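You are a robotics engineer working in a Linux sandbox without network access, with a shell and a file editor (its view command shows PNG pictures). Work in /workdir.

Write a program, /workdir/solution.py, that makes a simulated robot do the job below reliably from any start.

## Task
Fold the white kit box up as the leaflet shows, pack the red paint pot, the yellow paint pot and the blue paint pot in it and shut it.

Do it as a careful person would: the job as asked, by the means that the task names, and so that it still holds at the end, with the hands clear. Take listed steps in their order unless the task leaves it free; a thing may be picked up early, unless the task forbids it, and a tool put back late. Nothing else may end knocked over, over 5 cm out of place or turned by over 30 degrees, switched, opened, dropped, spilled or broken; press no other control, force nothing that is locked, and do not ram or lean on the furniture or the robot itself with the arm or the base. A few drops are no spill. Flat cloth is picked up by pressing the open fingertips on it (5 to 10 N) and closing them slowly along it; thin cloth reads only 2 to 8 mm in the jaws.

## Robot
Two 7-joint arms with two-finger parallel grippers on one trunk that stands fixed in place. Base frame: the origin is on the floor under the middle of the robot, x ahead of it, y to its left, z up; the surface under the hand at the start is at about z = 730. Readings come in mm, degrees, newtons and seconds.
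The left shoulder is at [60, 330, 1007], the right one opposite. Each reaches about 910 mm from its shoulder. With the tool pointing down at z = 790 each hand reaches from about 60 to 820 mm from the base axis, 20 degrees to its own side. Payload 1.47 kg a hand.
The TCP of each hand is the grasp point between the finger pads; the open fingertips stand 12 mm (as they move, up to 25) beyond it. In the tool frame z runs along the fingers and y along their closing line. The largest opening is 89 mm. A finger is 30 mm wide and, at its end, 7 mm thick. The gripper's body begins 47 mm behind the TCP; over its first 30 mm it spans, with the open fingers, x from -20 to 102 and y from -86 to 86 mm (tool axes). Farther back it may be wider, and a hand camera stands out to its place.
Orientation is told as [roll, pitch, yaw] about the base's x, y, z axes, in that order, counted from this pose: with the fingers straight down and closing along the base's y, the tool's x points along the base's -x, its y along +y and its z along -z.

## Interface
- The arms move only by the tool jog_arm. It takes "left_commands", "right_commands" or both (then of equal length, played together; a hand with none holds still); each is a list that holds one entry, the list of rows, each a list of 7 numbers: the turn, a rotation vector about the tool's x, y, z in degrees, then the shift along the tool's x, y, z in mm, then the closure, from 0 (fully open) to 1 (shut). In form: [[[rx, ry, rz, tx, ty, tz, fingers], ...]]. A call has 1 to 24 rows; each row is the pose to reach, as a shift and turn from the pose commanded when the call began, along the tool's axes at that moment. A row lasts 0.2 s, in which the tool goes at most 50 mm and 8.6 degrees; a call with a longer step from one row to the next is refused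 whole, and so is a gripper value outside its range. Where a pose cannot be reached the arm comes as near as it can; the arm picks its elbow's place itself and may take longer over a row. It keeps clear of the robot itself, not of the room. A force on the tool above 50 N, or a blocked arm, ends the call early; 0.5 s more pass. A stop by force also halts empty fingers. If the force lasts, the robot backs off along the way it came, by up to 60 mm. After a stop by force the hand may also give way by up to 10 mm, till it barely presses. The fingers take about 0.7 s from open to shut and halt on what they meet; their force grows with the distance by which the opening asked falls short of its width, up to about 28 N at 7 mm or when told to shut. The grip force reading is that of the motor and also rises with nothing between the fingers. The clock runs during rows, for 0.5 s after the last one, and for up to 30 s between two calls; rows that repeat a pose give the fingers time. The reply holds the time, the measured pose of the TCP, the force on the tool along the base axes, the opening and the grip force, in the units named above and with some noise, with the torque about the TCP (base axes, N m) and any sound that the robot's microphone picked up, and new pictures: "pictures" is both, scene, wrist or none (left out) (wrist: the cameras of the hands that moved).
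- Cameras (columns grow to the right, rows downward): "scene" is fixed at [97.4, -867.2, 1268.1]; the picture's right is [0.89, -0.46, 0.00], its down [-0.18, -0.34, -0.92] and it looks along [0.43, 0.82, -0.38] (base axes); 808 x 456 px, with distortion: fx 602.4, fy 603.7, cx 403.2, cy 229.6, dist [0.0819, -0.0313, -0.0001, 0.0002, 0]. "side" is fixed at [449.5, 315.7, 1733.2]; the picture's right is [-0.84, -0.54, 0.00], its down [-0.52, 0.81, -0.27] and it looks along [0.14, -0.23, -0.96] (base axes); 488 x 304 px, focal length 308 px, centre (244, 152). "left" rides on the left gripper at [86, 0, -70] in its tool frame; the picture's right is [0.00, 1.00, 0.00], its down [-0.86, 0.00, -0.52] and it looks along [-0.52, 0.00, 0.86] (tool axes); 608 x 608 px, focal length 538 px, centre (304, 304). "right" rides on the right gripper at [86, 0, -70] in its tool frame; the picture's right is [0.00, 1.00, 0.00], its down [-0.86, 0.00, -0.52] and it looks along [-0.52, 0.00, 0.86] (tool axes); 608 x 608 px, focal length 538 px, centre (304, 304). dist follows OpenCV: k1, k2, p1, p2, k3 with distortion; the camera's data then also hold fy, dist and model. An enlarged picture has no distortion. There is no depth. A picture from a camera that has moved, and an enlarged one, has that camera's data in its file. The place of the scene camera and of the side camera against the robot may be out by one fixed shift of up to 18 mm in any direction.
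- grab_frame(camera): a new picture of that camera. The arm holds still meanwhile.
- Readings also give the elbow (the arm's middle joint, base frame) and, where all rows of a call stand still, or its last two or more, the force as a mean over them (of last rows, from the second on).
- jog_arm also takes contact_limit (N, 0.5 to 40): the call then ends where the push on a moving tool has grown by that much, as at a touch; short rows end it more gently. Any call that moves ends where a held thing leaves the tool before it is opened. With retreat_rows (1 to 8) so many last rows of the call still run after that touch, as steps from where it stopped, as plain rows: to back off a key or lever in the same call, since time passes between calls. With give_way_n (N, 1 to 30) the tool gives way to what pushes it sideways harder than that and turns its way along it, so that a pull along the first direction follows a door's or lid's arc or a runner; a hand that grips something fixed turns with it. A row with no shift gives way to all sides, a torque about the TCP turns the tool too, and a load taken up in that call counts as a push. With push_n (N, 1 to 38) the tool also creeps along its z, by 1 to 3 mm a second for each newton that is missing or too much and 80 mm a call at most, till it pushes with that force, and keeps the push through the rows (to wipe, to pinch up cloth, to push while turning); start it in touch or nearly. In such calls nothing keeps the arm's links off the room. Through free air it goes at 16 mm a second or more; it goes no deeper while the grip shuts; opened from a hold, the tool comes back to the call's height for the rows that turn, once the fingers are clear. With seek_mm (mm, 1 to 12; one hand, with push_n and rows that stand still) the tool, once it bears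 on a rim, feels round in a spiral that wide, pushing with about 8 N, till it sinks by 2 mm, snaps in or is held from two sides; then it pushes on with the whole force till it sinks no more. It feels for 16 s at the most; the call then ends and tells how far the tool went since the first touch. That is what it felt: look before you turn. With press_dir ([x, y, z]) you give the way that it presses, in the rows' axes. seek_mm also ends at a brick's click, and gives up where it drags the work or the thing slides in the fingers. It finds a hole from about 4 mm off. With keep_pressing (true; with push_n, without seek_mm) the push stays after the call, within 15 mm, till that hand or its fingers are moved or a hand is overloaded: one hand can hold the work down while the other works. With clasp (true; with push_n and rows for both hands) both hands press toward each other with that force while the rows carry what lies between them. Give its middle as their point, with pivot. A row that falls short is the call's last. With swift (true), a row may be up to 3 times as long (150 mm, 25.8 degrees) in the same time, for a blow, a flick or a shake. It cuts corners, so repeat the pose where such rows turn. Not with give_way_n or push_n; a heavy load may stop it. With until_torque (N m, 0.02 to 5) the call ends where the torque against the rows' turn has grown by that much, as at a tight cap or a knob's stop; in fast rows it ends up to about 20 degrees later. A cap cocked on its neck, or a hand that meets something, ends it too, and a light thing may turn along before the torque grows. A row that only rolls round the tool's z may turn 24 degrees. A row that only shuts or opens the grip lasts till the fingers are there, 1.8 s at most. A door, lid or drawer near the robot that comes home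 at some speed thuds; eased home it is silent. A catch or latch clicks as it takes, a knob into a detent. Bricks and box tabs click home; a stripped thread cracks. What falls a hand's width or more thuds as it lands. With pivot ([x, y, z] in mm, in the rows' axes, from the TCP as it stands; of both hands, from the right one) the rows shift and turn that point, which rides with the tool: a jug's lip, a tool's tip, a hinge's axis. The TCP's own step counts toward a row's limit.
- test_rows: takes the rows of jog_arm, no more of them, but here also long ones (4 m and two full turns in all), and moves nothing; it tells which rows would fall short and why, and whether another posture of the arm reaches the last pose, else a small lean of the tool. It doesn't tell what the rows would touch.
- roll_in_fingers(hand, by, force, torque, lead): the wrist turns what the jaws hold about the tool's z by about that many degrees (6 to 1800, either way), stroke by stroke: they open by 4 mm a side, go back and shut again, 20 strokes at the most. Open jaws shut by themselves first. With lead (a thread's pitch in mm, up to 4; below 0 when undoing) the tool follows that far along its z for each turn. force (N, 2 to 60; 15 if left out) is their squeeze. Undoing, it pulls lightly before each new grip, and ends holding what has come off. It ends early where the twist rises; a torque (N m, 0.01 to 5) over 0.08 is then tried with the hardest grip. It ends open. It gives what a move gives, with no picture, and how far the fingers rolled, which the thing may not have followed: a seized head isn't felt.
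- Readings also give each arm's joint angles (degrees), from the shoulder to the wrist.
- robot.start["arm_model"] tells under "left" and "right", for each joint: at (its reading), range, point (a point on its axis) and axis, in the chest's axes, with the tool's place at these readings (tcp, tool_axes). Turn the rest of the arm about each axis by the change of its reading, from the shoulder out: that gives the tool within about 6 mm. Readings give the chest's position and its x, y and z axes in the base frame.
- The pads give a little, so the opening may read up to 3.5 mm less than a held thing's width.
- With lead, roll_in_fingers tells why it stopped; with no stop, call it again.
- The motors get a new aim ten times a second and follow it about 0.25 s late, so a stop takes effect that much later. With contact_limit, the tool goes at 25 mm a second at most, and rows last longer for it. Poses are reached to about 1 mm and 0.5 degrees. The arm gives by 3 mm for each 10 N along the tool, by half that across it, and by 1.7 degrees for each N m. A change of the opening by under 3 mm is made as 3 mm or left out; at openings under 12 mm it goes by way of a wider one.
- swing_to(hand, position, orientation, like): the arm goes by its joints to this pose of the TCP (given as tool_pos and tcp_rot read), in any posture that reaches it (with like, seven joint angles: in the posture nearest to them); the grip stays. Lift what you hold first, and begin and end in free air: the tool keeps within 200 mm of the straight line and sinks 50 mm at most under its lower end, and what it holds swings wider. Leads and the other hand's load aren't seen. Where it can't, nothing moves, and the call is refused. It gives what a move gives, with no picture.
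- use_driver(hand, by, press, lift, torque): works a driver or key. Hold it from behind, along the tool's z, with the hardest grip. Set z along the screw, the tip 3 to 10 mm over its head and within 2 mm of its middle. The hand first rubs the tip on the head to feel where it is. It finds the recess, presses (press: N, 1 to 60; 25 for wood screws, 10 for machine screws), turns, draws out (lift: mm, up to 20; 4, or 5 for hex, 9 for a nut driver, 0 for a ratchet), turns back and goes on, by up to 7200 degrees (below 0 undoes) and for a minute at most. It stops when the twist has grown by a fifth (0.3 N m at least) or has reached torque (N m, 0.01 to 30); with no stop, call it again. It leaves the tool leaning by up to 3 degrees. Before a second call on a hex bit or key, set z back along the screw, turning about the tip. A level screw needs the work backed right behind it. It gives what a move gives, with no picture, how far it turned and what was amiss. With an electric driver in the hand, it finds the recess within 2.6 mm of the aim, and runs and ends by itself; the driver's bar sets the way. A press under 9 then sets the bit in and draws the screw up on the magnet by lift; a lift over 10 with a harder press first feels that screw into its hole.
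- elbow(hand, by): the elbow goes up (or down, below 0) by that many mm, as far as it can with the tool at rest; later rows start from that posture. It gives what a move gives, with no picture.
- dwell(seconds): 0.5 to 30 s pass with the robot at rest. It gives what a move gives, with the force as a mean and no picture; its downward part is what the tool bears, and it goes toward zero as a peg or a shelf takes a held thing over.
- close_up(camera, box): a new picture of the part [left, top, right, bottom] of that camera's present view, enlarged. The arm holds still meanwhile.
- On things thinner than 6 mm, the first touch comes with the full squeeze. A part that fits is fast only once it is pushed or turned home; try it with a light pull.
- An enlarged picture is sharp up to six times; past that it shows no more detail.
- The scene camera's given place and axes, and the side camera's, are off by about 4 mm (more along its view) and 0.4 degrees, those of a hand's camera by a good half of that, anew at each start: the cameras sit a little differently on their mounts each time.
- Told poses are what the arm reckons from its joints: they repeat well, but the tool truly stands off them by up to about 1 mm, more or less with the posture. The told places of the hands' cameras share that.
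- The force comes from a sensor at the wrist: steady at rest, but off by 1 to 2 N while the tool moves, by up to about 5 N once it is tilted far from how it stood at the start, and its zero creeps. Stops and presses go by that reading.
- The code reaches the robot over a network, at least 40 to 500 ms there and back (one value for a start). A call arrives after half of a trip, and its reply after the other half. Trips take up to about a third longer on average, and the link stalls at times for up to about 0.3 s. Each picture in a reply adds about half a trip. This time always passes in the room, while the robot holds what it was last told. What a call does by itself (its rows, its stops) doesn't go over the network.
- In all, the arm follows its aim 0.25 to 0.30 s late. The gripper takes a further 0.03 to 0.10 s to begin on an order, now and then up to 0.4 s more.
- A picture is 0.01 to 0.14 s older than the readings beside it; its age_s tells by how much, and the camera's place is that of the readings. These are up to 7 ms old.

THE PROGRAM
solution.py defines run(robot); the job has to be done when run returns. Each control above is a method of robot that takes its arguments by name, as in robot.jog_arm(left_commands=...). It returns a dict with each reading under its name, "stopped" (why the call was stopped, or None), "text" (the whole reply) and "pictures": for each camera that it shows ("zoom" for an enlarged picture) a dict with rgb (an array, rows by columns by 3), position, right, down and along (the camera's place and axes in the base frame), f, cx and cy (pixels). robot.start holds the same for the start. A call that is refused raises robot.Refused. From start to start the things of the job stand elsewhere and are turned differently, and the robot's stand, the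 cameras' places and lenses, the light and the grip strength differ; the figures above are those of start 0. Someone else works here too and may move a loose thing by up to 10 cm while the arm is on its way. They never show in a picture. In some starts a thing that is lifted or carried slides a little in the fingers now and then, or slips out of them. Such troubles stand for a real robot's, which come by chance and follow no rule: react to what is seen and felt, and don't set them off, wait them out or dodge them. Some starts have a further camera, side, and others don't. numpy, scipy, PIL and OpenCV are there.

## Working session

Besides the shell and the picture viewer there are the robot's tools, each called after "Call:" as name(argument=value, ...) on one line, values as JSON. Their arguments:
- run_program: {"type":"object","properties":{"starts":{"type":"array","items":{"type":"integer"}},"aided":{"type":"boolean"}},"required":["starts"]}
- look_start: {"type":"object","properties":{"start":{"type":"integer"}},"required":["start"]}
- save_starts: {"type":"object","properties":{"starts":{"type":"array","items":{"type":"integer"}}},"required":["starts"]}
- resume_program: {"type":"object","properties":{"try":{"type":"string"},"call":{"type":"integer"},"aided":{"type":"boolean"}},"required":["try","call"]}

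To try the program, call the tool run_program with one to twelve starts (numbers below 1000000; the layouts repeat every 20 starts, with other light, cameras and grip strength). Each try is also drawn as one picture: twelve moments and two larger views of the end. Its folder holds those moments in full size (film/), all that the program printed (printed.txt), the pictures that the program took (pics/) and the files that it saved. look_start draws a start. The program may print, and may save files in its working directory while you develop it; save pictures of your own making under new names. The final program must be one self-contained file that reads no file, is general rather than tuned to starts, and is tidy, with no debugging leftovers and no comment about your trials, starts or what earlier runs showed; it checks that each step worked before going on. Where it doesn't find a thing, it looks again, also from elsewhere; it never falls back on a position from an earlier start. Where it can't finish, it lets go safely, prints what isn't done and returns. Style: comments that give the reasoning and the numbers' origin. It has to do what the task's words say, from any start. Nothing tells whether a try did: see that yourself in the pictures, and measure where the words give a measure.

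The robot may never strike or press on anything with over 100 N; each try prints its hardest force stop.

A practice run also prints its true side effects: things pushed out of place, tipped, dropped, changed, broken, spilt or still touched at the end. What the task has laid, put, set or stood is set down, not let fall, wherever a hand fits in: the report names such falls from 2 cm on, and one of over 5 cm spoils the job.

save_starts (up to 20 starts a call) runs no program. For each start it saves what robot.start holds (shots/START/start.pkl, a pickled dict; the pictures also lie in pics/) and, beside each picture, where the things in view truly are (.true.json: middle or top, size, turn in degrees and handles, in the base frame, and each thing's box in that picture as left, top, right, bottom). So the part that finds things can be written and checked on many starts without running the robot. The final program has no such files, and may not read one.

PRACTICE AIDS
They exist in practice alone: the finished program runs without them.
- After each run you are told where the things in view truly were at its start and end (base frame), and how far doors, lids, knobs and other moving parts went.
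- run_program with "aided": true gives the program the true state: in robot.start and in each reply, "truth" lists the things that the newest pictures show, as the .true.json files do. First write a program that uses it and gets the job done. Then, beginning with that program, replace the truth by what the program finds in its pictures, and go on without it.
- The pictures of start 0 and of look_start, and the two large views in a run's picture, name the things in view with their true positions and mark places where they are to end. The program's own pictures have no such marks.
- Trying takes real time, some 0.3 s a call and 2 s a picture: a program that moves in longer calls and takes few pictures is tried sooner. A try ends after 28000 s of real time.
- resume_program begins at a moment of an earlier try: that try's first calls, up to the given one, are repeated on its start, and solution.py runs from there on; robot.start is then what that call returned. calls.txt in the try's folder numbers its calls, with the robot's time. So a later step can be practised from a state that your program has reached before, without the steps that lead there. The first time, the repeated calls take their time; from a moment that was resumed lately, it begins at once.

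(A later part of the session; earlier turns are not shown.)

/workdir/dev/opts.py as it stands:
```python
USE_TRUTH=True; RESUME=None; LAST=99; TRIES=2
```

```bash
cd /workdir; cat dev/p2b_fit.py; cat dev/h.py
```

```text
# ------------------------------------------------------------------- fitting the model to a picture

def cut_edges(name):
    """The pairs of corners of a panel between which it is cut, not creased."""
    outline = np.array(PANELS[name][3], float)
    creases = [(at, out) for panel, (parent, at, out, _) in PANELS.items() if parent and name in (panel, parent)]
    pairs = [(k, (k + 1) % len(outline)) for k in range(len(outline))]
    return [pair for pair in pairs if all(np.abs((outline[list(pair)] - at) @ out).max() > 0.1 for at, out in creases)]


CUT_EDGES = [cut_edges(name) for name in PANELS]


def corners(box):
    return np.concatenate([slab.reshape(-1, 3) for slab in box.slabs()])


class Clues:
    """The card in one picture: it is far brighter in red than the table, and its cut edges are brown."""

    def __init__(self, picture):
        self.picture = picture
        red, _, blue = cv2.split(cv2.GaussianBlur(picture.rgb, (0, 0), 0.9) + 6.0)
        table = picture.table_top()
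        self.bright = red / np.median(red[table > 0])           # table 1, floor 1.2, shaded card 1.5, card 2.3
        warmth = np.log(red / blue)
        self.brown = np.clip(warmth - np.median(warmth[self.bright > np.percentile(self.bright, 95)]), 0.0, 0.5)
        self.rim = cv2.morphologyEx(self.brown, cv2.MORPH_TOPHAT, np.ones((11, 11), np.uint8))
        # From -1 (surely not card) to 1; 0 where the robot hides the view.
        self.card = (np.clip((self.bright - 1.35) / 0.25, -1.0, 1.0) * (1 - table) - table) * picture.seen

    def cover(self, box):
        return fill(self.card.shape, [self.picture.project(slab.reshape(-1, 3)) for slab in box.slabs()])

    def traces(self, box):
        """Points 6 px apart on the box's outline and on the cut edges that face the camera.

        Returns each as weights of the model's corners, its normal in the picture, and whether it
        lies on a cut edge."""
        points = corners(box)
        pixels, one = self.picture.project(points), np.eye(len(points))
        lines, first = [], 0
        for slab, cuts in zip(box.slabs(), CUT_EDGES):
            count, middle, facing = slab.shape[1], slab.mean(axis=(0, 1)), []
            for a, b in cuts:
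                spot = slab[:, [a, b]].mean(axis=(0, 1))
                out, sight = np.cross(slab[0, b] - slab[0, a], slab[1, a] - slab[0, a]), self.picture.position - spot
                if np.sign(out @ (spot - middle)) * out @ sight > 0.5 * np.linalg.norm(out) * np.linalg.norm(sight):
                    facing.append({a, b})
                    lines.append((*((one[first + k] + one[first + count + k]) / 2 for k in (a, b)), True))
            hull = cv2.convexHull(pixels[first:first + 2 * count].astype(np.float32), returnPoints=False)[:, 0]
            lines += [(one[first + a], one[first + b], False) for a, b in zip(hull, np.roll(hull, -1))
                      if {a % count, b % count} not in facing]
            first += 2 * count
        weights, normals, on_cut = [], [], []
        for start, end, cut in lines:
            run = (end - start) @ pixels
            length = np.linalg.norm(run)
            for share in np.arange(4.0, min(length, 900.0) - 3.0, 6.0) / length:
                weights.append(start + share * (end - start))
                normals.append([run[1] / length, -run[0] / length])
                on_cut.append(cut)
        weights, normals, on_cut = np.array(weights), np.array(normals), np.array(on_cut)
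        across = self.picture.project(weights @ points)[:, None] + normals[:, None] * np.array([[-5.0], [3.0], [7.0]])
        keep = (self.picture.sample(self.picture.seen, across).all(axis=1)
                & (on_cut | ~self.picture.sample(self.cover(box), across)[:, 1:].any(axis=1)))
        return weights[keep], normals[keep], on_cut[keep]

    def match(self, box, reach):
        """The traces, and the pixel within `reach` along the normal where each really is (or NaN)."""
        weights, normals, on_cut = self.traces(box)
        if len(weights) < 10:
            return weights, normals, np.full(normals.shape, np.nan)
        pixels = self.picture.project(weights @ corners(box))
        steps = np.arange(-reach, reach + 0.1, 0.25)

        def profile(image, shift):
            return np.mean([self.picture.sample(image, (pixels + along * normals[:, ::-1] * [1, -1])[:, None]
                                                + normals[:, None] * (steps + shift)[:, None])
                            for along in (-2.0, 0.0, 2.0)], axis=0)

        # Strength 1 is a fifth of a clean edge's drop in brightness, or a third of a cut edge's brown.
        strength = np.where(on_cut[:, None], (profile(self.rim, -1.0) + profile(self.rim, 1.0)) / 0.2,
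                            (profile(self.bright, -1.5) - profile(self.bright, 1.5)) / 0.2)
        best = (strength * (1.0 - 0.3 * (steps / (reach + 4.0)) ** 2)).argmax(axis=1)
        found = (strength.max(axis=1) > 1.0) & (best > 0) & (best < len(steps) - 1)
        return weights, normals, pixels + normals * np.where(found, steps[best], np.nan)[:, None]

    def agreement(self, box):
        """The share of the traces that show where they should, in the worse of the two directions."""
        weights, normals, found = self.match(box, 4.0)
        near = np.linalg.norm(found - self.picture.project(weights @ corners(box)), axis=1) < 2.2
        return ((normals[near] ** 2).sum(axis=0) / ((normals ** 2).sum(axis=0) + 4.0)).min()

    def score(self, box):
        """How much card the model covers, plus the brown on its cut edges (6 by 8 px a point)."""
        weights, _, on_cut = self.traces(box)
        rim = self.picture.sample(cv2.dilate(self.rim, np.ones((5, 5), np.uint8)),
                                  self.picture.project(weights @ corners(box))[None])[0] if len(weights) else on_cut
        return (self.card * self.cover(box)).sum() + 48.0 * np.clip(rim[on_cut] / 0.2 - 0.3, None, 1.0).sum()


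def refine(views, box, bent=(), hands=()):
    """Least squares on the box's place, the angles in `bent` and these hands' camera mounts."""
    start = np.r_[box.centre, box.yaw, [box.angles[name] for name in bent], np.ravel([hand.mount for hand in hands])]
    # A mount is true to about 2.5 mm and 0.25 degrees; the other bounds only steady what is not seen.
    prior = np.r_[start[:3 + len(bent)], np.zeros(6 * len(hands))]
    spread = np.r_[20.0, 20.0, 10.0, [12.0] * len(bent), np.tile([2.5] * 3 + [0.25] * 3, len(hands))] / 3.0

    def model(values):
        for hand, mount in zip(hands, values[3 + len(bent):].reshape(-1, 6)):
            hand.mount = mount
        return box.moved(values[:2], values[2]).bent(dict(zip(bent, values[3:])))

    def misses(values, matches):
        points = corners(model(values))
        return np.concatenate([((view.picture.project(weights @ points) - found) * normals).sum(axis=1)
                               for view, (weights, normals, found) in zip(views, matches)])

    values = start
    for reach in (16.0, 12.0, 8.0, 5.0, 4.0):
        matches = [view.match(model(values), reach) for view in views]
        for _ in range(3):
            miss = misses(values, matches)
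            slopes = np.array([(misses(values + step, matches) - miss) / 0.05 for step in 0.05 * np.eye(len(values))]).T
            slopes, miss = slopes[np.isfinite(miss)], miss[np.isfinite(miss)]
            weighted = slopes.T / (1.0 + (4.0 * miss / reach) ** 2)         # Cauchy weights, against strays
            values = values - np.linalg.solve(weighted @ slopes + np.diag(spread ** -2),
                                              weighted @ miss + (values - prior) / spread ** 2)
    return model(values)


def search(views, box, yaws):
    """Slide the box's outline over the plan at each of these yaws; returns (score, box) of the best.

    Card inside the outline counts for it and card just outside against it, so the leaflet's wide
    white face scores nothing."""
    card = np.clip(sum(view.picture.sample(view.card, view.picture.project(PLAN)) for view in views), -1.0, 1.0)
    results = []
    for yaw in yaws:
        turned = box.moved(box.centre, yaw)
        shadows = [views[0].picture.on_level(views[0].picture.project(slab.reshape(-1, 3)), TABLE) for slab in turned.slabs()]
        outline = fill((281, 281), [cells(shadow) - cells(turned.centre) + 140.0 for shadow in shadows]).astype(np.float32)
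        scores = cv2.filter2D(card, -1, outline - cv2.GaussianBlur(outline, (0, 0), 15.0 / CELL), borderType=cv2.BORDER_CONSTANT)
        results.append((scores.max(), turned.moved(PLAN[np.unravel_index(scores.argmax(), scores.shape)][:2], yaw)))
    return max(results, key=lambda result: result[0])


def find_blank(pictures):
    """The flat blank, whichever way its lid lies."""
    views = [Clues(picture) for picture in pictures]
    _, box = max((search(views, Box((500.0, 150.0), 0.0, side), np.arange(-87.0, 90.0, 3.0)) for side in (1, -1)),
                 key=lambda result: result[0])
    box = refine(views, box)
    if max(view.agreement(box) for view in views) < 0.5:
        raise Trouble("the blank is not to be seen")
    return box


def fit_mounts(pictures, box):
    views = [Clues(picture) for picture in pictures]
    box = refine(views, box, hands=list({picture.hand: None for picture in pictures}))
    if sorted(view.agreement(box) for view in views)[1] < 0.6:
        raise Trouble("the pictures of the blank do not agree")
    return box


def fit_box(picture, before, unsure):
    """The box near where it was, or else anywhere in the picture; None if the model fits nowhere.

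    `unsure` has the creases to be measured, each with the angle that is expected of it."""
    view, box = Clues(picture), before.bent(unsure)
    for moved in (False, True):
        if moved:
            box = search([view], box, box.yaw + np.arange(-36.0, 37.0, 3.0))[1]
        fit = refine([view], box)
        fit = max(fit, fit.bent(before.angles), key=view.score)
        for name in unsure:
            best = max((fit.bent({name: angle}) for angle in np.arange(0.0, 125.0, 3.0)), key=view.score)
            if view.score(best) > view.score(fit) + 100.0:      # a hidden panel is left as it is
                fit = best
        fit = refine([view], fit, list(unsure))
        if view.agreement(fit) > 0.6:
            return fit
    return None



# ======================= test harness (not part of the program) =======================
import sys as _sys, pickle as _pk, os as _os, time as _time
np.set_printoptions(suppress=True,precision=1,linewidth=200)
_log=open('log.txt','w'); _views=open('views.pkl','wb'); _S=dict(calls=0,truth={},job=None,fresh=set())
def log(*a): print(*[round(float(x),1) if isinstance(x,float) else x for x in a],file=_log,flush=True)
def _who():
    f=_sys._getframe(2); out=[]
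    while f and len(out)<2:
        n=f.f_code.co_name
        if n not in('shift','grip','travel','_go','<lambda>','run','face'): out.append(n)
        f=f.f_back
    return '<'.join(out)
class _Robot:
    def __init__(s,r): s._r=r; s.start=dict(r.start); s.Refused=r.Refused
    def __getattr__(s,k):
        def f(**a):
            r=getattr(s._r,k)(**a); _S['calls']+=1; _S['last']=r
            if r.get('truth'): _S['truth'].update({t['name']:t for t in r['truth']}); _S['fresh']={t['name'] for t in r['truth']}
            if k not in('grab_frame','close_up'):
                for l in r['text'].split('\n'):
                    h=l.split(':')[0]
                    if not (h in ('time','chest position','chest axes') or h.startswith(('left_','right_')) or 'joints allow' in h or 'as much as was asked' in l or 'of its own' in l): log('  NOTE',l[:200],*([r['left_wrist_force'],r['right_wrist_force']] if l.startswith('stopped') else []))
            return r
        return f
_SPH=np.array([(0,0,10,16),(0,0,-20,20),(0,25,-42,26),(0,-25,-42,26),(0,15,-72,38),(0,-15,-72,38),(-10,0,-105,48),(0,0,-150,48),(0,0,-200,50),(0,0,-247,55),(95,0,-80,30),(70,0,-110,16),(48,0,-130,16)],float)
_go0=Hand.go
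def _go(s,way,step=30.0,settle=0,touch=None):
    o=[h for h in s.job.hands.values() if h is not s][0]; op,oa=o.measured(); Q=op+_SPH[:,:3]@oa.T
    best=min((np.linalg.norm((p+_SPH[:,:3]@a.T)[:,None]-Q[None],axis=2)-_SPH[:,3][:,None]-_SPH[:,3][None]).min() for p,a,w in s.spread(way,step))
    try: return _go0(s,way,step,settle,touch)
    finally:
        b=s.job.box; t=s.tip()-TABLE*UP
        if b is not None: P=s.job.place(b.side); t=P.axes.T@(s.tip()-P.origin)
        log(f" {_S['calls']} {s.name[0]} {_who()}",t,'F',s.force(),'w',float(s.read('width')),'q',s.read('joint angles').round().astype(int)[[3,5,6]],f'CLOSE {best:.0f}' if best<20 else '')
Hand.go=_go
_SHORT={'near side':'NS','far side':'FS','near back ear':'NBE','far back ear':'FBE','near front ear':'NFE','far front ear':'FFE','front wall':'FW','wall top':'WT','inner wall':'IW','back wall':'BW','lid':'LID','near wing':'NW','far wing':'FWG','flap':'LF'}
def _show(b): return f"({b.centre[0]:.1f},{b.centre[1]:.1f},{b.yaw:.1f}) "+' '.join(f'{v}={b.angles[k]:.0f}' for k,v in _SHORT.items() if abs(b.angles[k])>0.6)
def _true_box(before=None):
    T=_S['truth']
    if 'white kit box' not in T: return None
    b=T['white kit box']; yaw=b['yaw']; side=1 if abs(yaw)<90 else -1; yaw=(yaw+90)%180-90
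    A=dict(before.angles) if before else dict.fromkeys(PANELS,0.0)
    for k in _SHORT:
        n=k.replace('near','left' if side>0 else 'right').replace('far','right' if side>0 else 'left').replace('wing','lid wing').replace('flap','lid flap')
        if 'white kit box '+n in _S['fresh']: A[k]=float(T['white kit box '+n]['now'])
    P=[T['white kit box '+k].get('pivot') for k in('front wall','back wall','lid') if 'white kit box '+k in _S['fresh'] and (k!='lid' or abs(A['back wall'])<1)]
    if len(P)>1:
        d=(np.array(P[-1])-P[0])*side; y2=np.degrees(np.arctan2(-d[0],d[1]))
        if np.hypot(*d[:2])>150: yaw=float(np.clip(y2,yaw-0.5,yaw+0.5))
    return Box(b['centre'][:2],yaw,side,A)
_pic0=Picture.__init__
def _pic(s,hand):
    _pic0(s,hand); job=hand.job; d=dict(_S['last']['pictures'][hand.name]); d['rgb']=cv2.imencode('.png',np.asarray(d['rgb']))[1]
    t=_true_box(job.box); b=job.box; f=_sys._getframe(1)
    pack_=lambda b:None if b is None else (b.centre,b.yaw,b.side,b.angles)
    _pk.dump(dict(call=_S['calls'],hand=hand.name,who=_who(),data=d,reply={k:v for k,v in job.reply.items() if k not in('pictures','truth')},width={n:h.width for n,h in job.hands.items()},true=pack_(t),prior=pack_(b),bent=dict(job.unsure),mount=hand.mount.copy(),pots={c:_S['truth'][c+' paint pot']['centre'] for c in POTS if c+' paint pot' in _S['fresh']},step=_S.get('step')),_views); _views.flush()
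Picture.__init__=_pic
_fit0=fit_box
def fit_box(picture,before,unsure):
    t0=_time.process_time(); f=_fit0(picture,before,unsure); t=_true_box(before)
    if f is None: log('LOOK',_S['calls'],'NONE', 'TRUE '+_show(t) if t else ''); return None
    if t is None: log('LOOK',_S['calls'],_show(f)); return f
    bad=np.linalg.norm(f.centre-t.centre)>3.5 or abs(f.yaw-t.yaw)>1.3 or any(abs(f.angles[k]-t.angles[k])>6 for k in unsure if k in _SHORT)
    log('LOOK',_S['calls'],_show(t),'err',f.centre-t.centre,round(f.yaw-t.yaw,1),*[f'{_SHORT[k]}:{f.angles[k]:.0f}' for k in unsure if k in _SHORT],'MISFIT' if bad else '')
    return t if bad and USE_TRUTH else f
def _wrap(n,what,step):
    def f(job):
        _S['step']=what; log('STEP',n,what,'call',_S['calls'],'t',job.reply['time'])
        try: return step(job)
        except Trouble as e: log('TROUBLE',e); raise
    return f
exec(open('/workdir/dev/opts.py').read())
STEPS=[(w,_wrap(n,w,s)) for n,(w,s) in enumerate(STEPS)]
_run0=run
def run(robot):
    r=_Robot(robot)
    base=_pk.load(open('/workdir/shots/0/start.pkl','rb'))
    for k in('arm_model','chest position'): r.start.setdefault(k,base[k])
    job=Job(r); first=0
    if RESUME:
        old,first=RESUME; st=_pk.load(open(f'/workdir/runs/{old}/state{first}.pkl','rb'))
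        job.box=Box(*st['box']); job.pots=st['pots']; job.unsure=st.get('unsure',{}); job.table=TableTop.__new__(TableTop); job.table.__dict__.update(st['table']); _S['calls']=st['calls']
        for n,h in job.hands.items(): h.__dict__.update(st['hands'][n])
        job.reply=st['reply']
    for n,(what,step) in list(enumerate(STEPS))[first:LAST+1]:
        if job.table: _pk.dump(dict(box=(job.box.centre,job.box.yaw,job.box.side,job.box.angles),pots=job.pots,unsure=job.unsure,table=job.table.__dict__,calls=_S['calls'],reply={k:v for k,v in job.reply.items() if k not in('pictures','truth')},hands={k:{a:v for a,v in h.__dict__.items() if a!='job'} for k,h in job.hands.items()}),open(f'state{n}.pkl','wb'))
        for k in range(TRIES):
            try: step(job); break
            except Trouble as e:
                print(f'Could not {what}: {e}.')
                if k<TRIES-1: let_go(job)
        else:
            log('FAILED',what); return
        if n==1: log('TABLE',job.table.edge,job.table.back,stations(job),job.pots,[h.mount for h in job.hands.values()])
    log('DONE t',job.reply['time'])
```

```bash
cd /workdir; sed -n 1,400p dev/p3_steps.py
```

```text
# ------------------------------------------------------------------------- looking, holding, sliding

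class Job:
    """The robot and what it knows of the table."""

    def __init__(self, robot):
        self.robot, self.reply = robot, robot.start
        self.hands = {name: Hand(self, name) for name in ("left", "right")}
        self.box = self.table = None
        self.pots = {}
        self.unsure = {}        # creases worked since the last look, and the angles expected of them

    def call(self, control, **arguments):
        try:
            self.reply = getattr(self.robot, control)(**arguments)
        except self.robot.Refused as refusal:
            raise Trouble(f"{control} was refused: {refusal}") from refusal
        return self.reply

    def place(self, side):
        return Place(self, self.box.centre, self.box.yaw, side)


def overlook(job, side, spot=None):
    """A picture from high over one hand's half of the table; it covers 700 mm square."""
    place = Place(job, spot or (530.0, 300.0 if side > 0 else -180.0), 0.0, side)
    place.worker.face(place.origin, place.tool(90, SIGHT_SLANT), 620.0)
    return Picture(place.worker)


def watch(place, from_afar=False):
    """The working hand looks at the box from its own side, clear of the other hand."""
    if from_afar:
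        place.worker.face(place.point(0, 215), place.tool(90, 52), 430.0)
    else:
        place.worker.face(place.point(0, 92), place.tool(90, 35), 400.0)


def look(job, hand):
    """Find the box anew, and measure the creases that have been worked. Returns how far it has gone."""
    before = job.box
    box = fit_box(Picture(hand), before, job.unsure)
    if box is None:
        place = job.place(hand.side)
        hand.face(place.point(0, 60), place.tool(90, 42), 580.0)
        box = fit_box(Picture(hand), before, {**before.angles, **job.unsure})
    if box is None:
        raise Trouble("the box is not to be seen")
    job.box, job.unsure = box, {}
    return box.distance(before)


def approach(job, side, hover, from_afar=False):
    """Bring the holding hand to hover(place); the other sees that the box is still there then."""
    place = job.place(side)
    watch(place, from_afar)
    place.holder.travel(*hover(place))
    if look(job, place.worker) > 20.0:
        raise Trouble("the box has been moved")
    return job.place(side)


def hold(job, side, u, v, newtons, against=(0, 0)):
    """Pin the card to the table at (u, v) with the shut fingers, leaning away from the other hand.

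    The finger is also braced against a push that will come from that direction, which doubles
    what friction holds."""
    def hover(place):
        # The 2 degrees keep the tip from landing dead flat, which jolts.
        axes = place.holder.lean_to_reach([place.point(u, v), place.point(u, v - 10, 90)], place.tool(180, -30, -2))
        return place.point(u, v - 10, 85), axes, 0.0

    place = approach(job, side, hover, from_afar=v > LID_V)
    hand = place.holder
    low = CARD + HALF_WIDE * abs(hand.axes[2, 0]) + HALF_THICK * abs(hand.axes[2, 1])
    if hand.go([(place.point(u, v, low + 4), hand.axes, 0.0)], touch=6.0):
        raise Trouble("something is in the holding hand's way")
    # An arm that is 40 mm from its aim counts as blocked.
    newtons = min(newtons, 29.0 / np.linalg.norm(hand.give() @ UP))
    hand.press(newtons * UP - 0.22 * newtons * (against[0] * place.u + against[1] * place.v))
    if look(job, place.worker) > 20.0:
        raise Trouble("the box has been moved")
    return job.place(side)


def release(hand):
    hand.unpress()
    hand.shift(75.0 * UP)


def pinch(job, side, spot, tool, least):
    """The holding hand takes a standing wall between its pads; `least` is what that must read."""
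    place = approach(job, side, lambda at: (at.point(*spot) + 65.0 * UP, at.tool(*tool), 32.0), from_afar=True)
    hand = place.holder
    hand.go([(place.point(*spot) + 45.0 * UP, place.tool(*tool), 32.0)])
    if hand.go([(place.point(*spot), hand.axes, 32.0)], touch=5.0):
        raise Trouble("the fingers have landed on the wall")
    hand.grip(0.0, to_carry=True)
    if not least < hand.read("width") < least + 9.0:
        raise Trouble("the fingers have missed the wall")
    return place


def pinch_front(job):
    """From the robot's side, which leaves the room over the box to the lid."""
    return pinch(job, job.box.side, (-15, -83, 31), (180, 0, -45), 5.0)


def unpinch(hand):
    hand.grip(30.0)
    hand.shift(65.0 * UP)


def way_to(box, centre):
    """The box's poses, 16 mm apart, on its way to stand square at that spot."""
    goal = box.moved(centre, 0.0)
    return [box.moved(box.centre + share * (goal.centre - box.centre), (1 - share) * box.yaw)
            for share in np.linspace(0.0, 1.0, int(box.distance(goal) / 16.0) + 2)]


def slide(job, take_hold, centre):
    """Slide the box over the table, by a wall, to stand square at that spot."""
    for _ in range(3):
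        if job.box.distance(job.box.moved(centre, 0.0)) < 18.0:
            return
        place = take_hold(job)
        hand, way = place.holder, way_to(job.box, centre)
        turns = [turn(UP, box.yaw - job.box.yaw) for box in way]
        hand.go([(np.append(box.centre, TABLE) + rotation @ (hand.aim() - place.origin), rotation @ hand.axes, 0.0)
                 for box, rotation in zip(way, turns)])
        job.box = way[-1]
        job.unsure = {name: job.box.angles[name] for name in ("near side", "far side")}
        unpinch(hand)
        watch(job.place(place.side), from_afar=True)
        look(job, place.worker)
    raise Trouble("the box does not follow the hand")


def stations(job):
    """Where the box is to stand for its walls, and where for its lid.

    Along x: with its base just on the table, no nearer than the elbows can fold (430), and with
    200 mm free behind it for a hand. Along y: so that an upright hand, which reaches 690 mm,
    gets behind the far side and the far wing, and the other hand across to hold the card."""
    x = max(job.table.edge + 115.0, min(430.0, job.table.back - 200.0))
    aside = np.sqrt(max(690.0 ** 2 - (x + 105.0) ** 2, 100.0 ** 2))
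    return (x, 190.0), (x, 30.0 if job.box.side > 0 else min(190.0, aside - 62.0))


# ----------------------------------------------------------------------------------------- folding

class Edge:
    """The shut fingers, narrow side first, at the cut edge of a flap that lies on the table.

    `a` counts from the crease out to the fingers' leading face. Only this side bites on the edge:
    the pads and the fingers' backs slope, and ride up over it."""

    def __init__(self, hand, crease, out, length, axes):
        self.hand, self.crease, self.out, self.length = hand, crease, out, length
        self.across = np.cross(UP, out)
        self.axes = turn(self.across, -1.2) @ turn(out, 1.2) @ axes        # a corner leads, never a face
        self.floor, self.free = 0.0, hand.force()

    def at(self, a, z, bias=0.0):
        return self.crease + self.out * (a + HALF_WIDE) + UP * z + bias, self.axes, 0.0

    def where(self):
        tip = self.hand.tip() - self.crease
        return tip @ self.out - HALF_WIDE, tip[2]

    def push(self):
        return (self.hand.force() - self.free) @ self.out

    def feel_floor(self):
        """The card is 2.7 mm thick and the arm true to 1 mm, so the height is taken by touch."""
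        hand, a = self.hand, self.length - 2 * HALF_WIDE - 8.0
        hand.travel(*self.at(a, 90))
        hand.go([self.at(a, 30), self.at(a, 8)], 20, settle=1)
        self.free = hand.force()
        hand.go([self.at(a, 0.5)], 4, settle=1)
        self.floor = self.where()[1] - CARD
        hand.go([self.at(a, 8), self.at(self.length + 8, 8)], 20)

    def load(self, edge, z, newtons):
        """Go down beside the edge and push on it. Returns where it is and how far the arm yields."""
        hand = self.hand
        hand.go([self.at(edge + 8, z)], 4.0, settle=1)
        z -= max(0.0, self.where()[1] - z - 0.8)
        hand.go([self.at(edge + 8, z), self.at(edge - 1.5, z)], 4.0, settle=1)
        for _ in range(7):
            if self.push() > newtons - 1.8:
                return self.where()[0], hand.aim() - hand.tip()
            if self.push() < 2.0:
                hand.shift(-3.0 * self.out, settle=1)
            else:
                drag = (hand.force() - self.free) @ self.across * self.across
                hand.shift(-hand.give() @ (1.1 * (newtons - self.push()) * self.out - drag), 3.0, settle=1)
        raise Trouble("the fingers do not find the card's edge")

    def prise(self, aside):
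        """Lift a short flap to 50 degrees. Returns how far its crease is from where it was seen.

        An unbroken crease resists with 5 N at the edge, and friction there is about 0.45: with
        15 N of push the edge rides up on the fingertip. It slips off near 20 degrees, but then
        stays far enough up for the finger's side to bear on it."""
        hand, length, edge, crease = self.hand, self.length, self.length, self.crease
        for newtons in (15.0, 17.0, 19.0):
            self.crease = crease
            edge, bias = self.load(edge, self.floor - 0.6, newtons)
            give = hand.give()
            hand.go([self.at(edge - length * (1 - cos(t)), self.floor + length * sin(t),
                             bias - give @ (newtons * (cos(t) - 1) * self.out + (newtons * sin(t) - min(0.26 * t, 5.0)) * UP))
                     for t in np.linspace(0, 34, 8)[1:]])
            hand.go([self.at(edge + 8, 0.4 * length), self.at(edge + 8, 5, aside)], 10)
            self.crease = crease + aside
            edge, bias = self.load(edge - 1, self.floor + 1, newtons - 7)
            offset = edge - length * cos(9.6)
            hand.go([self.at(offset + length * cos(t), self.floor + 1 + length * (sin(t) - sin(6)), bias)
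                     for t in np.linspace(6, 50, 9)[1:]], settle=1)
            if self.push() > 2.0:
                return offset
            hand.go([self.at(edge + 9, self.where()[1] + 3), self.at(edge + 9, 4)], 15)
        raise Trouble("the flap slips off the fingers")

    def sweep(self, offset, start, angle, seconds):
        """Carry a raised flap on to that angle, let the crease relax there, and leave it."""
        radius, give = 0.79 * self.length, self.hand.give()

        def on(t):
            bias = -3.5 * give @ (sin(t) * self.out - cos(t) * UP)      # a broken crease resists with 3.5 N
            if t < 90:      # the finger's side bears on the edge; from upright on, its tip on the face
                return self.at(offset + self.length * cos(t) + CARD / 2 * sin(t),
                               min(radius, self.length * sin(t) - 7), bias)
            return self.at(offset + radius * cos(t) + CARD / 2 * sin(t), radius * sin(t) + CARD / 2 * (1 - cos(t)), bias)

        self.hand.go([on(t) for t in np.linspace(start, angle, 12)], settle=1)
        self.hand.job.call("dwell", seconds=seconds)
        self.hand.go([on(t) for t in np.linspace(angle, 70, 6)[1:]] + [self.at(offset + 0.6 * self.length, 95)], 25)


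# name: where the card is held, where the crease is worked, how far the fingers step along it once
# the flap is up (away from the holder, or toward the middle), the way the flap points, its length,
# the tool's yaw (camera over the card, save where the holder is), the angle to bend it to, the
# seconds to keep it there, and the least angle at which it has to stay.
# The sides can go no farther, since their ears then meet the card; they stay at 84. The wings stay
# at 95 and so slip into the box. The flap stays at 55: the lid has no catch, and only a flap that
# springs against the front wall keeps it down.
FLAPS = {
    "near side": ((10, -55), (-SIDE_U, 5), 35, (-1, 0), 53.0, 180, 146, 8.0, 76),
    "far side": ((-30, -55), (SIDE_U, 5), 35, (1, 0), 53.0, 0, 146, 8.0, 76),
    "flap": ((0, 195), (0, FLAP_V), 0, (0, 1), 45.7, 270, 100, 0.5, 44),
    "far wing": ((-35, 195), (WING_U, 268), -12, (1, 0), 44.6, 0, 166, 3.0, 88),
    "near wing": ((35, 195), (-WING_U, 268), -12, (-1, 0), 44.6, 180, 166, 3.0, 88),
}


def fold_flap(job, name):
    """Stand up a side, a wing or the lid's flap."""
    held, crease, aside, out, length, yaw, angle, seconds, least = FLAPS[name]
    on_lid = held[1] > LID_V
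    side = job.box.side if on_lid else 1        # the box stands on the left hand's side
    place = hold(job, side, *held, 33.0, out)
    for _ in range(3):
        edge = Edge(place.worker, place.point(*crease), out[0] * place.u + out[1] * place.v, length, place.tool(yaw))
        start, job.unsure = job.box.angles[name], {name: least + 7.0}
        if start < 35.0:
            edge.feel_floor()
            edge.sweep(edge.prise(aside * place.v), 60.0, angle, seconds)
        elif start < least:
            edge.crease = edge.crease + aside * place.v
            place.worker.travel(*edge.at(length * cos(start) + 12, 90))
            place.worker.go([edge.at(length * cos(start) + 12, length * sin(start) - 14)], 20)
            edge.sweep(0.0, start, angle + 3.0, seconds + 2.0)
        watch(place, on_lid)
        look(job, place.worker)
        if job.box.angles[name] >= least:
            return release(place.holder)
        place = job.place(side)
    raise Trouble(f"the {name} stays at {job.box.angles[name]:.0f} degrees")


def fingertip(axes):
    """The corners of the shut fingers' lowest 20 mm, from their tip."""
    sections = ((HALF_WIDE, HALF_THICK, 0), (HALF_WIDE, HALF_THICK, 20), (8, 12.5, 8.5), (8, 12.5, 20))
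    return np.array([(x * wide, y * thick, -up) for wide, thick, up in sections for x in (1, -1) for y in (1, -1)]) @ axes.T


def sweep_ear(place, sign, seconds):
    """Swing an ear round until it lies against its side.

    The fingers lean away from the holder and push low down: a push near the top would tip the
    side inward and wedge the ear's lower corner on the card."""
    hand = place.worker
    axes = hand.lean_to_reach([place.point(sign * 145, 130, 13), place.point(sign * 75, 40, 13)], place.tool(270, 20))

    def on(t, clear=0.0):
        along, normal = place.axes @ [-sign * sin(t), cos(t), 0], place.axes @ [sign * cos(t), sin(t), 0]
        # The crease resists most at first, so the fingers begin far out on the ear.
        spot = place.point(sign * (SIDE_U + 1.5), EAR_V, 13) + (46.0 - t / 20.0) * along
        return spot + normal * (CARD / 2 + clear - (fingertip(axes) @ normal).min()), axes, 0.0

    first = on(-10, 20.0)                       # the ear may be bent back, and its side lean out
    hand.travel(first[0] + 75.0 * UP, axes, 0.0)
    hand.go([first], 20)
    if np.linalg.norm(hand.tip() - first[0]) > 4.0:
        raise Trouble("the fingers have landed on an ear")
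    hand.go([on(t, -1.0) for t in np.linspace(0, 172, 18)], 25)
    hand.job.call("dwell", seconds=seconds)
    back = [on(t) for t in np.linspace(172, 80, 6)[1:]]
    hand.go(back + [(back[-1][0] + 75.0 * UP, axes, 0.0)], 25)


def fold_ears(job, end):
    """Fold in the two ears at the "back" or "front"; they stay at 90 to 95 degrees."""
    side = job.box.side if end == "back" else -job.box.side
    # An ear's 5 N would turn the box about a lighter hold, or one farther from it.
    place = hold(job, side, 0, -25, 32.0)
    for which, sign in SIGNS.items():
        name = f"{which} {end} ear"
        if job.box.angles[name] < 70.0:
            job.unsure = {f"{which} side": 76.0, name: 90.0}
            sweep_ear(job.place(side), sign, 0.5 if end == "back" else 3.0)
            watch(place)
            look(job, place.worker)
        if job.box.angles[name] < 70.0:
            raise Trouble(f"the {name} does not stay in")
    release(place.holder)


def square_sides(job, place):
    """Folding the ears pushes the sides out, and their creases let them stay so: push them back."""
    hand = place.worker
    for which, sign in SIGNS.items():
        if job.box.angles[f"{which} side"] > 81.0:
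            continue
        job.unsure[f"{which} side"] = 85.0
        out = sign * place.u
        axes = hand.lean_to_reach([place.point(sign * 140, -20, 30)], place.tool(180))
        spot = place.point(sign * SIDE_U, 40, 38) - out * (fingertip(axes) @ out).min()
        hand.travel(spot + 30.0 * out + 55.0 * UP, axes, 0.0)
        hand.go([(spot + 30.0 * out, axes, 0.0)])
        hand.go([(spot, axes, 0.0)], 8, settle=1)
        hand.go([(spot + 15.0 * out, axes, 0.0), (spot + 15.0 * out + 55.0 * UP, axes, 0.0)], 25)
    watch(place)
    look(job, hand)
    if min(job.box.angles["near side"], job.box.angles["far side"]) < 78.0:
        raise Trouble("a side stands too far out for the front wall")


def prise_front(place):
    """Lift the long front flap's edge some 20 mm. Returns the place of the front wall's crease.

    Pushed end on, the flap buckles at the wall top with the front wall still flat, so the edge
    is led round that crease, the push growing from 11 to 17 N as friction allows."""
    hand, length = place.worker, WALL_HIGH + WALL_TOP + INNER_WALL
    edge = Edge(hand, place.point(0, WALL_V), place.v, length, place.tool(90))
    edge.feel_floor()
    end, bias = edge.load(length, edge.floor - 0.6, 10.0)
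    give, push = hand.give(), edge.push()

    def on(t, newtons):
        a = WALL_HIGH + WALL_TOP * cos(t / 2) + INNER_WALL * cos(t) + CARD / 2 * sin(t)
        z = WALL_TOP * sin(t / 2) + INNER_WALL * sin(t) + CARD / 2 * (1 - cos(t))
        slope = t - min(t / 3, 17.0)
        force = (newtons * cos(slope) - push) * edge.out + newtons * sin(slope) * UP
        return edge.at(end - length + a, edge.floor + z, bias - give @ force)

    hand.go([on(*point) for point in ((3, 11), (8, 13), (14, 15), (20, 16), (27, 17), (34, 17), (41, 17),
                                      (48, 16), (55, 15), (62, 15))], 8, settle=1)
    lifted = edge.push() > 2.5
    hand.go([on(55, 6), edge.at(100, 42), edge.at(125, 42), edge.at(125, 60)], 12)
    if not lifted:
        raise Trouble("the front flap slips off the fingers")
    return edge.crease + edge.out * (end - length + 0.8) + UP * edge.floor


# The way of the inner fingertip: out from the front wall's crease, up, the tool's lean, the opening.
# The leaning fingers go under the flap and raise it. Then they open astride the wall: the outer one
# keeps it upright while the inner one draws the inner wall over and down, and they shut on both.
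ROLL_OVER = ((106, 6, 37, 0), (92, 16, 37, 0), (78, 32, 37, 0), (62, 50, 37, 0), (42, 66, 37, 0), (20, 78, 37, 0),
             (0, 84, 37, 0), (-18, 84, 37, 20), (-32, 76, 37, 40), (-40, 66, 37, 55), (-43, 56, 37, 56),
             (-43, 47, 30, 51), (-39, 38, 21, 44), (-33, 30, 12, 36), (-26, 26, 4, 28), (-18, 26, 0, 20))


def roll_over(place, crease):
    hand = place.worker

    def pose(a, z, lean, width):
        return (crease + place.v * (a + width / 2 * cos(lean)) + UP * (z - width / 2 * sin(lean)),
                place.tool(180, lean), width)

    hand.go([pose(128, 60, 37, 0), pose(128, 6, 37, 0)], 20, settle=1)
    free = hand.force()
    hand.go([pose(*point) for point in ROLL_OVER[:2]], 10)
    if np.linalg.norm(hand.force() - free) > 9.0:
        hand.go([pose(128, 16, 37, 0)], 10)
        raise Trouble("the fingers have not got under the front flap")
    for part in (ROLL_OVER[2:9], ROLL_OVER[9:]):
        hand.go([pose(*point) for point in part], 10, settle=1)
```

```bash
cd /workdir; sed -n 400,810p dev/p3_steps.py
```

```text
def press_tabs_home(place, middle):
    """Press the wall top down, with the wall between the fingers, until both tabs click.

    Leaning 45 degrees along the wall brings the edge of the palm onto its middle. The pads stick,
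    so after one full squeeze they only guide the wall."""
    hand, axes = place.worker, place.tool(180, 0, -45)
    hand.go([(middle + 30.0 * UP, place.tool(180, 0, -20), 20.0), (middle + 28.0 * UP, axes, 20.0)], 10, settle=1)
    hand.grip(0.0)
    hand.grip(7.0)
    hand.go([(middle + 20.0 * UP, axes, 7.0)], 4, settle=1)
    free, clicks = hand.force() - 5.0 * UP, 0
    hand.unloaded = hand.aim()
    for newtons in (13.0, 20.0, 25.0, 29.0, 32.0, 35.0, 37.0):      # the tabs take about 27 N
        hand.shift(-hand.give() @ (newtons * UP - (hand.force() - free)), 4, settle=2)
        clicks += hand.job.reply["text"].count("click")
        if clicks >= 2:
            break
    spot, hand.unloaded = hand.unloaded, None
    hand.go([(spot + 3.0 * UP, axes, 7.0)], 5, settle=1)
    unpinch(hand)
    return clicks >= 2


def fold_front(job):
    """Raise the front wall, roll its inner wall over the ears and click the tabs into their slots."""
    side = -job.box.side
    square_sides(job, hold(job, side, 0, -50, 30.0, (0, 0.6)))
    place = job.place(side)
    job.unsure = {"front wall": 60.0, "wall top": 40.0, "inner wall": 70.0}     # should the tabs not take
    crease = prise_front(place) if job.box.angles["front wall"] < 20.0 else place.point(0, WALL_V)
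    crease = crease + 35.0 * place.u            # so that the leaning palm comes to the wall's middle
    roll_over(place, crease)
    if not press_tabs_home(place, crease - 3.5 * place.v):
        raise Trouble("the front wall's tabs have not clicked home")
    job.box = job.box.bent({"wall top": 80.0, "inner wall": 100.0, "near front ear": 90.0, "far front ear": 90.0})
    job.unsure = {"front wall": 90.0, "near side": 89.0, "far side": 89.0}
    watch(place)
    look(job, place.worker)
    if job.box.angles["front wall"] < 82.0:
        raise Trouble("the front wall does not stay up")
    release(place.holder)


# ---------------------------------------------------------------------------------------- the pots

# In the box, clear of each other, of the fingers, and of where the wings and the flap come down.
# The last three are spares, for when a pot has come down elsewhere.
POT_SPOTS = ((47, 28), (-47, 28), (0, -22), (50, -22), (-50, -22), (0, 30))
POT_GRIP = 6.0                                  # the fingertips' height over a pot's bottom


def find_pots(job, colours=POTS):
    """Look over the table for these pots, from other spots too if one is hidden."""
    found = {}
    for side, spot in ((-1, None), (-1, (640.0, -260.0)), (-1, (500.0, 30.0)), (1, None)):
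        if spot:
            overlook(job, 1)
        found.update(overlook(job, side, spot).pots())
        if all(colour in found for colour in colours):
            return job.pots.update(found)
    raise Trouble("a paint pot is not to be seen")


def pot_tool(job, hand, spot):
    """Camera toward the shoulder: a lean for reach is then about the closing line, and the pads
    stay upright on the pot. In the box, the fingers close along the nearest wall."""
    out, (u, v) = spot - hand.shoulder, np.abs(job.box.local(spot))
    yaw = hand.side * max(hand.side * np.degrees(np.arctan2(out[1], out[0])) + 12.0, -10.0)
    if u < SIDE_U and v < WALL_V:
        yaw = job.box.yaw + (90.0 * hand.side if WALL_V - v < SIDE_U - u else 0.0)
    return hand.lean_to_reach([spot + 10.0 * UP, spot + 100.0 * UP], turn(UP, yaw) @ DOWN_POSE)


def pot_grip(spot, axes):
    return spot + UP * (POT_GRIP + HALF_WIDE * abs(axes[2, 0]) + POT_RADIUS * abs(axes[2, 1]))


def holds_pot(hand):
    return 2 * POT_RADIUS - 7.0 < hand.read("width") < 2 * POT_RADIUS + 5.0 and hand.width < 2 * POT_RADIUS - 7.0


def hover_over(job, hand, colour):
    """Bring the hand over a pot, and see from there that the pot has not been moved meanwhile."""
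    for _ in range(4):
        pot = job.pots[colour]
        hand.travel(pot + 95.0 * UP, pot_tool(job, hand, pot), OPENING)
        seen = Picture(hand).pots()
        job.pots.update(seen)
        if colour not in seen:
            find_pots(job, [colour])
        elif np.linalg.norm(seen[colour] - pot) < 12.0:
            return
    raise Trouble(f"the {colour} pot does not stay in its place")


def pick_pot(job, hand, colour):
    grip = pot_grip(job.pots[colour] + CARD * UP, hand.axes)
    hand.go([(grip + 55.0 * UP, hand.axes, 66.0)], 15)
    if hand.go([(grip, hand.axes, 66.0)], touch=5.0):
        raise Trouble(f"the fingers have met something over the {colour} pot")
    hand.grip(30.0, to_carry=True)
    if not holds_pot(hand):
        raise Trouble(f"the fingers have missed the {colour} pot")


def set_down(hand, spot):
    """Lower the pot until it stands, since it may have slid in the fingers, and only then let go."""
    grip = pot_grip(spot, hand.axes)
    hand.go([(grip + (hand.aim() - grip)[2] * UP, hand.axes, hand.width)])
    if not holds_pot(hand):
        raise Trouble("the pot has slipped from the fingers")
    if hand.go([(grip - 5.0 * UP, hand.axes, hand.width)], touch=4.0) and hand.tip()[2] > grip[2] + 22.0:
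        raise Trouble("something is under the pot")
    hand.go([(hand.tip() + 0.5 * UP, hand.axes, hand.width)])
    hand.grip(58.0)
    hand.shift(85.0 * UP)
    hand.grip(OPENING)


def pot_hand(job, colour):
    return job.hands["right" if job.pots[colour][1] < 280.0 else "left"]


def work_area(job):
    """On the plan: where the blank and the low parts of the hands have still to pass."""
    box, (for_walls, for_lid) = job.box, stations(job)

    def strip(at, half, v, to_v):
        return cells(at.points([(half, v), (half, to_v), (-half, to_v), (-half, v)]))

    outlines = []
    if box.angles["front wall"] < 80.0:
        outlines += [cells(slab.reshape(-1, 3)) for at in way_to(box, for_walls) for slab in at.slabs()]
        box = box.moved(for_walls, 0.0)
        outlines += [strip(box, 160, -160, 160), strip(box, 90, -300, 0)]       # the roll-over's knuckles
    for at in way_to(box, for_lid):
        outlines += [strip(at, 110, -110, 350), strip(at, 140, 140, 300)]
    outlines += [strip(at, 180, 240, 290), strip(at, 20, 300, 390)]             # the fingers round the lid
    return fill(PLAN.shape[:2], outlines)


def clear_way(job):
    """Set aside the pots that stand in the way of the folding."""
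    for _ in range(7):
        overlook(job, 1)
        find_pots(job)
        from_work = clearance(1 - work_area(job))
        in_way = [colour for colour, pot in job.pots.items() if not in_box(job, pot)
                  and from_work[tuple(np.round(cells(pot)[::-1]).astype(int))] < POT_RADIUS + 10.0]
        if not in_way:
            return
        colour = in_way[0]
        hand = pot_hand(job, colour)
        # The nearest spot within easy reach that has room for the fingers all round.
        room = np.minimum(from_work, clearance(job.table.bare))
        for other in set(POTS) - {colour}:
            room = np.minimum(room, np.linalg.norm(PLAN - job.pots[other], axis=2) - POT_RADIUS - 10.0)
        reach = np.linalg.norm((PLAN - hand.shoulder)[..., :2], axis=2)
        cost = (np.linalg.norm(PLAN - job.pots[colour], axis=2) + 50.0 * np.maximum(55.0 - room, 0.0)
                + 5.0 * np.maximum(reach - 680.0, 0.0) + 5.0 * np.maximum(300.0 - reach, 0.0))
        spot = PLAN[np.unravel_index(cost.argmin(), cost.shape)]
        hover_over(job, hand, colour)
        pick_pot(job, hand, colour)
        hand.shift((POT_HIGH + 10.0) * UP, 20)
        axes = pot_tool(job, hand, spot)
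        hand.go([(pot_grip(spot, axes) + (POT_HIGH + 10.0) * UP, axes, hand.width)])
        set_down(hand, spot)
    raise Trouble("there is no room for the pots")


def in_box(job, pot):
    """Whether a pot stands where the wings (5 mm in from the sides) and the flap will miss it."""
    u, v = job.box.local(pot)
    return job.box.angles["front wall"] > 80.0 and abs(u) < 60.0 and -38.0 < v < 52.0


def free_spot(job, colour):
    """The first spot in the box with room for a pot and for the fingers before and behind it."""
    others = np.array([job.box.local(job.pots[other]) for other in POTS if other != colour])

    def room(spot):
        across, along = np.abs(others - spot).T
        return min(np.hypot(across, np.maximum(along - 20.0, 0.0)).min(), 2 * POT_RADIUS + 4.0)

    return max(POT_SPOTS, key=room)


def pack(job, colour):
    """Set a pot into the box and see it stand there."""
    hand = pot_hand(job, colour)
    watch(job.place(-hand.side), from_afar=True)
    hover_over(job, hand, colour)
    if in_box(job, job.pots[colour]):
        return
    pick_pot(job, hand, colour)
    over, spot = WALL_HIGH + 20.0, [free_spot(job, colour)]     # the front wall is 58 mm high, and a pot may slide
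    hand.shift(over * UP, 20)
    for _ in range(3):
        goal = job.box.points(spot)[0] + CARD * UP
        axes = hand.lean_to_reach([goal, goal + 100.0 * UP], turn(UP, job.box.yaw) @ DOWN_POSE)
        hand.go([(pot_grip(goal, axes) + over * UP, axes, hand.width)], 45.0)
        if look(job, job.place(-hand.side).worker) < 6.0:
            break
    set_down(hand, job.box.points(spot)[0] + CARD * UP)
    seen = Picture(hand).pots()
    job.pots.update(seen)
    if colour not in seen or not in_box(job, seen[colour]):
        raise Trouble(f"the {colour} pot does not stand in the box")


# ----------------------------------------------------------------------------------------- the lid

def on_lid(wall, lid, r, flap=0.0, s=0.0):
    """(v, z) of a point on the outside of the lid, r from its crease, or s on along its flap,
    and the outward normal there; wall, lid and flap are the three creases' angles."""
    point = np.array([WALL_V, CARD / 2])
    for length, t in ((WALL_HIGH, wall), (r, wall + lid), (s, wall + lid + flap)):
        point = point + length * np.array([cos(t), sin(t)])
    normal = np.array([sin(t), -cos(t)])
    return point + CARD / 2 * normal, normal


def upper_finger(place, point, normal, lean, width, bias=0.0):
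    """The pose at which the upper finger of a hand that leans along v touches that point."""
    up = np.array([-np.sign(lean) * cos(lean), abs(sin(lean))])
    pad = point if up @ normal > 0 else point - HALF_THICK * up
    return place.point(0, *(pad - up * width / 2)) + bias, place.tool(180, lean, -2), width


def raise_lid(job):
    """Break the lid's two creases, so that it stays off the table and a hand can get under it.

    One hand tips the box by its front wall, the other slips under the lid and carries it over."""
    place = pinch_front(job)
    hand, holder, job.unsure = place.worker, place.holder, {"back wall": 37.0, "lid": 12.0}
    wedge, level = place.tool(180, 37, -2), (holder.aim(), holder.axes, 0.0)
    hand.travel(place.point(0, 365, 100), wedge, 0.0)
    hand.go([(place.point(0, 365, 10), wedge, 0.0)])
    pivot, tip = place.point(0, -WALL_V - CARD / 2), turn(place.u, 9.0 * place.side)
    holder.go([(pivot + tip @ (level[0] - pivot), tip @ level[1], 0.0)], 2, settle=1)
    hand.go([(place.point(0, 305, 10), wedge, 0.0), (place.point(0, 285, 35), wedge, 0.0)], 20)
    holder.go([level], 2, settle=1)

    def under(wall, lid):
        return upper_finger(place, *on_lid(wall, lid, 143.0), 37, 0.0)

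    hand.go([under(wall, 0) for wall in range(20, 91, 10)] + [under(90, lid) for lid in (10, 20, 30, 36)], 20, settle=1)
    hand.go([under(90, 20)] + [under(wall, 0) for wall in (90, 75, 60, 45, 30)] + [(place.point(0, 310, 110), wedge, 0.0)])
    hand.go([(place.point(0, 370, 130), wedge, 0.0)])
    unpinch(holder)
    watch(place, from_afar=True)
    look(job, hand)
    if job.box.angles["back wall"] + job.box.angles["lid"] < 30.0:
        raise Trouble("the lid has not come up")


def shut_lid(job):
    """One hand brings the lid over; the other backs the front wall and tucks the flap in."""
    side = job.box.side
    if job.box.angles["back wall"] + job.box.angles["lid"] < 30.0:
        raise_lid(job)

    def before_wall(at, v, z):
        return upper_finger(at, np.array([v, z]), np.array([-1.0, 0.0]), -52, 40.0)

    place = approach(job, side, lambda at: before_wall(at, -125, 130), from_afar=True)
    hand, tucker, job.unsure = place.worker, place.holder, {"back wall": 88.0, "lid": 93.0, "flap": 86.0}
    backing = before_wall(place, -88.5, 46)
    tucker.go([before_wall(place, -120, 46), backing], 25)

    # Open by 62 mm, the upper finger carries the lid while the lower one backs the back wall.
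    def astride(wall, lid, r, lean=31.0, newtons=0.0):
        return upper_finger(place, *on_lid(wall, lid, r), lean, 62.0, -newtons * hand.give() @ UP)

    def bearing(lid, newtons):
        run = on_lid(90, lid, 57.0)[0] - [88.3, 47.0]       # from the lower finger on the back wall
        return astride(90, lid, 57.0, np.degrees(np.arctan2(run[1], -run[0])), newtons)

    def tuck(lid, flap, s, newtons):
        point, normal = on_lid(90, lid, LID_LONG, flap, s)
        return upper_finger(place, point, normal, -52, 40.0, -newtons * tucker.give() @ place.axes @ [0, *normal])

    first = astride(25, 10, 130)
    hand.travel(first[0] + 70.0 * place.v + 30.0 * UP, first[1], 62.0)
    hand.go([first] + [astride(wall, 15, 130) for wall in (35, 50, 60, 70, 80, 90)]
            + [astride(90, lid, r) for lid, r in ((25, 125), (35, 115), (45, 95), (53, 75), (60, 60), (66, 57))], 15, settle=1)
    # Bent to 110 degrees, the flap's edge clears the double wall; its push then draws the lid down.
    tucker.go([before_wall(place, -125, 50), before_wall(place, -130, 110), tuck(66, 45, 32, 0)], 20, settle=1)
    for part in (((66, 58, 32, 0), (66, 70, 32, 2)), ((66, 80, 31, 3.5), (67, 90, 30, 5)),
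                 ((68, 100, 29, 5.5), (69, 110, 28, 6)), ((73, 110, 28, 6), (76, 110, 28, 6), (77.5, 109, 27.5, 6))):
        tucker.go([tuck(*point) for point in part], 6, settle=1)
    hand.go([bearing(72, 3.0), bearing(79, 3.0)], 5, settle=1)
    tucker.shift(-20.0 * place.v, 5, settle=1)
    tucker.go([before_wall(place, -110, 46), backing], 12)
    hand.go([bearing(83, 4.0), bearing(87, 5.0), bearing(91, 6.0), bearing(92, 10.0)], 3, settle=1)
    job.call("dwell", seconds=12.0)             # the lid's crease relaxes while it is held
    hand.shift(10.0 * UP + 3.0 * place.v, 3)
    hand.shift(60.0 * UP, 20)
    tucker.shift(-40.0 * place.v + 30.0 * UP)
    watch(job.place(-side), from_afar=True)
    watch(place, from_afar=True)
    look(job, tucker)
    if job.box.angles["back wall"] + job.box.angles["lid"] < 175.0:
        raise Trouble("the lid does not stay down")


# ----------------------------------------------------------------------------------------- the job

def raise_arms(job):
    """Start both arms from one posture, elbow up and the last joint mid-range."""
    for side in (1, -1):
        place = Place(job, (500.0, 330.0 if side > 0 else -200.0), 0.0, side)
        rotation = Rotation.from_matrix(place.tool(90, SIGHT_SLANT) @ DOWN_POSE).as_euler("xyz", degrees=True)
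        job.call("swing_to", hand=place.worker.name, position=place.point(0, 0, 450).tolist(),
                 orientation=rotation.tolist(), like=[0.0, 0.0, 0.0, 90.0, 0.0, 80.0, -90.0])
        place.worker.sync()


def survey(job):
    """Find the blank, the pots and the table's bounds, and learn how the cameras sit."""
    pictures = [overlook(job, 1), overlook(job, -1)]
    job.box = find_blank(pictures)
    calibrate(job, pictures)
    find_pots(job)
    job.table = TableTop(pictures, job.box, job.pots)


def calibrate(job, pictures):
    """A camera's error turns with the hand and the blank does not: two yaws tell them apart."""
    pictures = list(pictures)
    for side in (1, -1):
        place = job.place(side)
        watch(place)
        pictures.append(Picture(place.worker))
        place.worker.face(place.point(0, 92), place.tool(180, 12, -SIGHT_SLANT), 400.0)
        pictures.append(Picture(place.worker))
        overlook(job, side)
    job.box = fit_mounts(pictures, job.box)


def let_go(job):
    """Take all load off, set a held pot back where it was, and lift the hands clear."""
    for hand in job.hands.values():
        try:
            hand.unpress()
            if holds_pot(hand):
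                hand.travel(hand.aim() + 30.0 * UP, hand.axes, hand.width)
                set_down(hand, min(job.pots.values(), key=lambda pot: np.linalg.norm(pot - hand.aim())))
            if hand.aim()[2] < TABLE + 85.0:
                if hand.read("width") > hand.width + 1.0:
                    hand.grip(30.0)
                hand.shift(-70.0 * hand.axes[:, 2], 10)
        except Trouble as trouble:
            print(f"While letting go, {trouble}.")


def pinch_side(job):
    return pinch(job, -1, (-98, 0, 20), (270,), 0.5)


def at_station(station, step, *arguments):
    """The step, done with the box at that station; if it stands elsewhere, it is slid there."""
    def placed(job):
        centre = stations(job)[station]
        if job.box.distance(job.box.moved(centre, 0.0)) > 30.0:
            clear_way(job)
            slide(job, (pinch_side, pinch_front)[station], centre)
        step(job, *arguments)
    return placed


STEPS = [
    ("bring the arms up", raise_arms),
    ("find the things", survey),
    ("clear the way", clear_way),
    ("fold up the near side", lambda job: fold_flap(job, "near side")),
    ("fold up the far side", at_station(0, fold_flap, "far side")),
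    ("fold in the back ears", at_station(0, fold_ears, "back")),
    ("fold in the front ears", at_station(0, fold_ears, "front")),
    ("keep the way clear", clear_way),
    ("fold and lock the front wall", at_station(0, fold_front)),
    ("fold up the lid's flap", at_station(1, fold_flap, "flap")),
    ("fold up the far wing", at_station(1, fold_flap, "far wing")),
    ("fold up the near wing", at_station(1, fold_flap, "near wing")),
    *((f"pack the {colour} pot", lambda job, colour=colour: pack(job, colour)) for colour in POTS),
    ("shut the lid", at_station(1, shut_lid)),
]


def run(robot):
    job = Job(robot)
    for number, (what, step) in enumerate(STEPS):
        for _ in range(3):
            try:
                step(job)
                break
            except Trouble as trouble:
                print(f"Could not {what}: {trouble}.")
                let_go(job)
        else:
            print("Not done: " + ", ".join(what for what, _ in STEPS[number:]) + ".")
            return
    print("The box is folded, packed and shut.")
```

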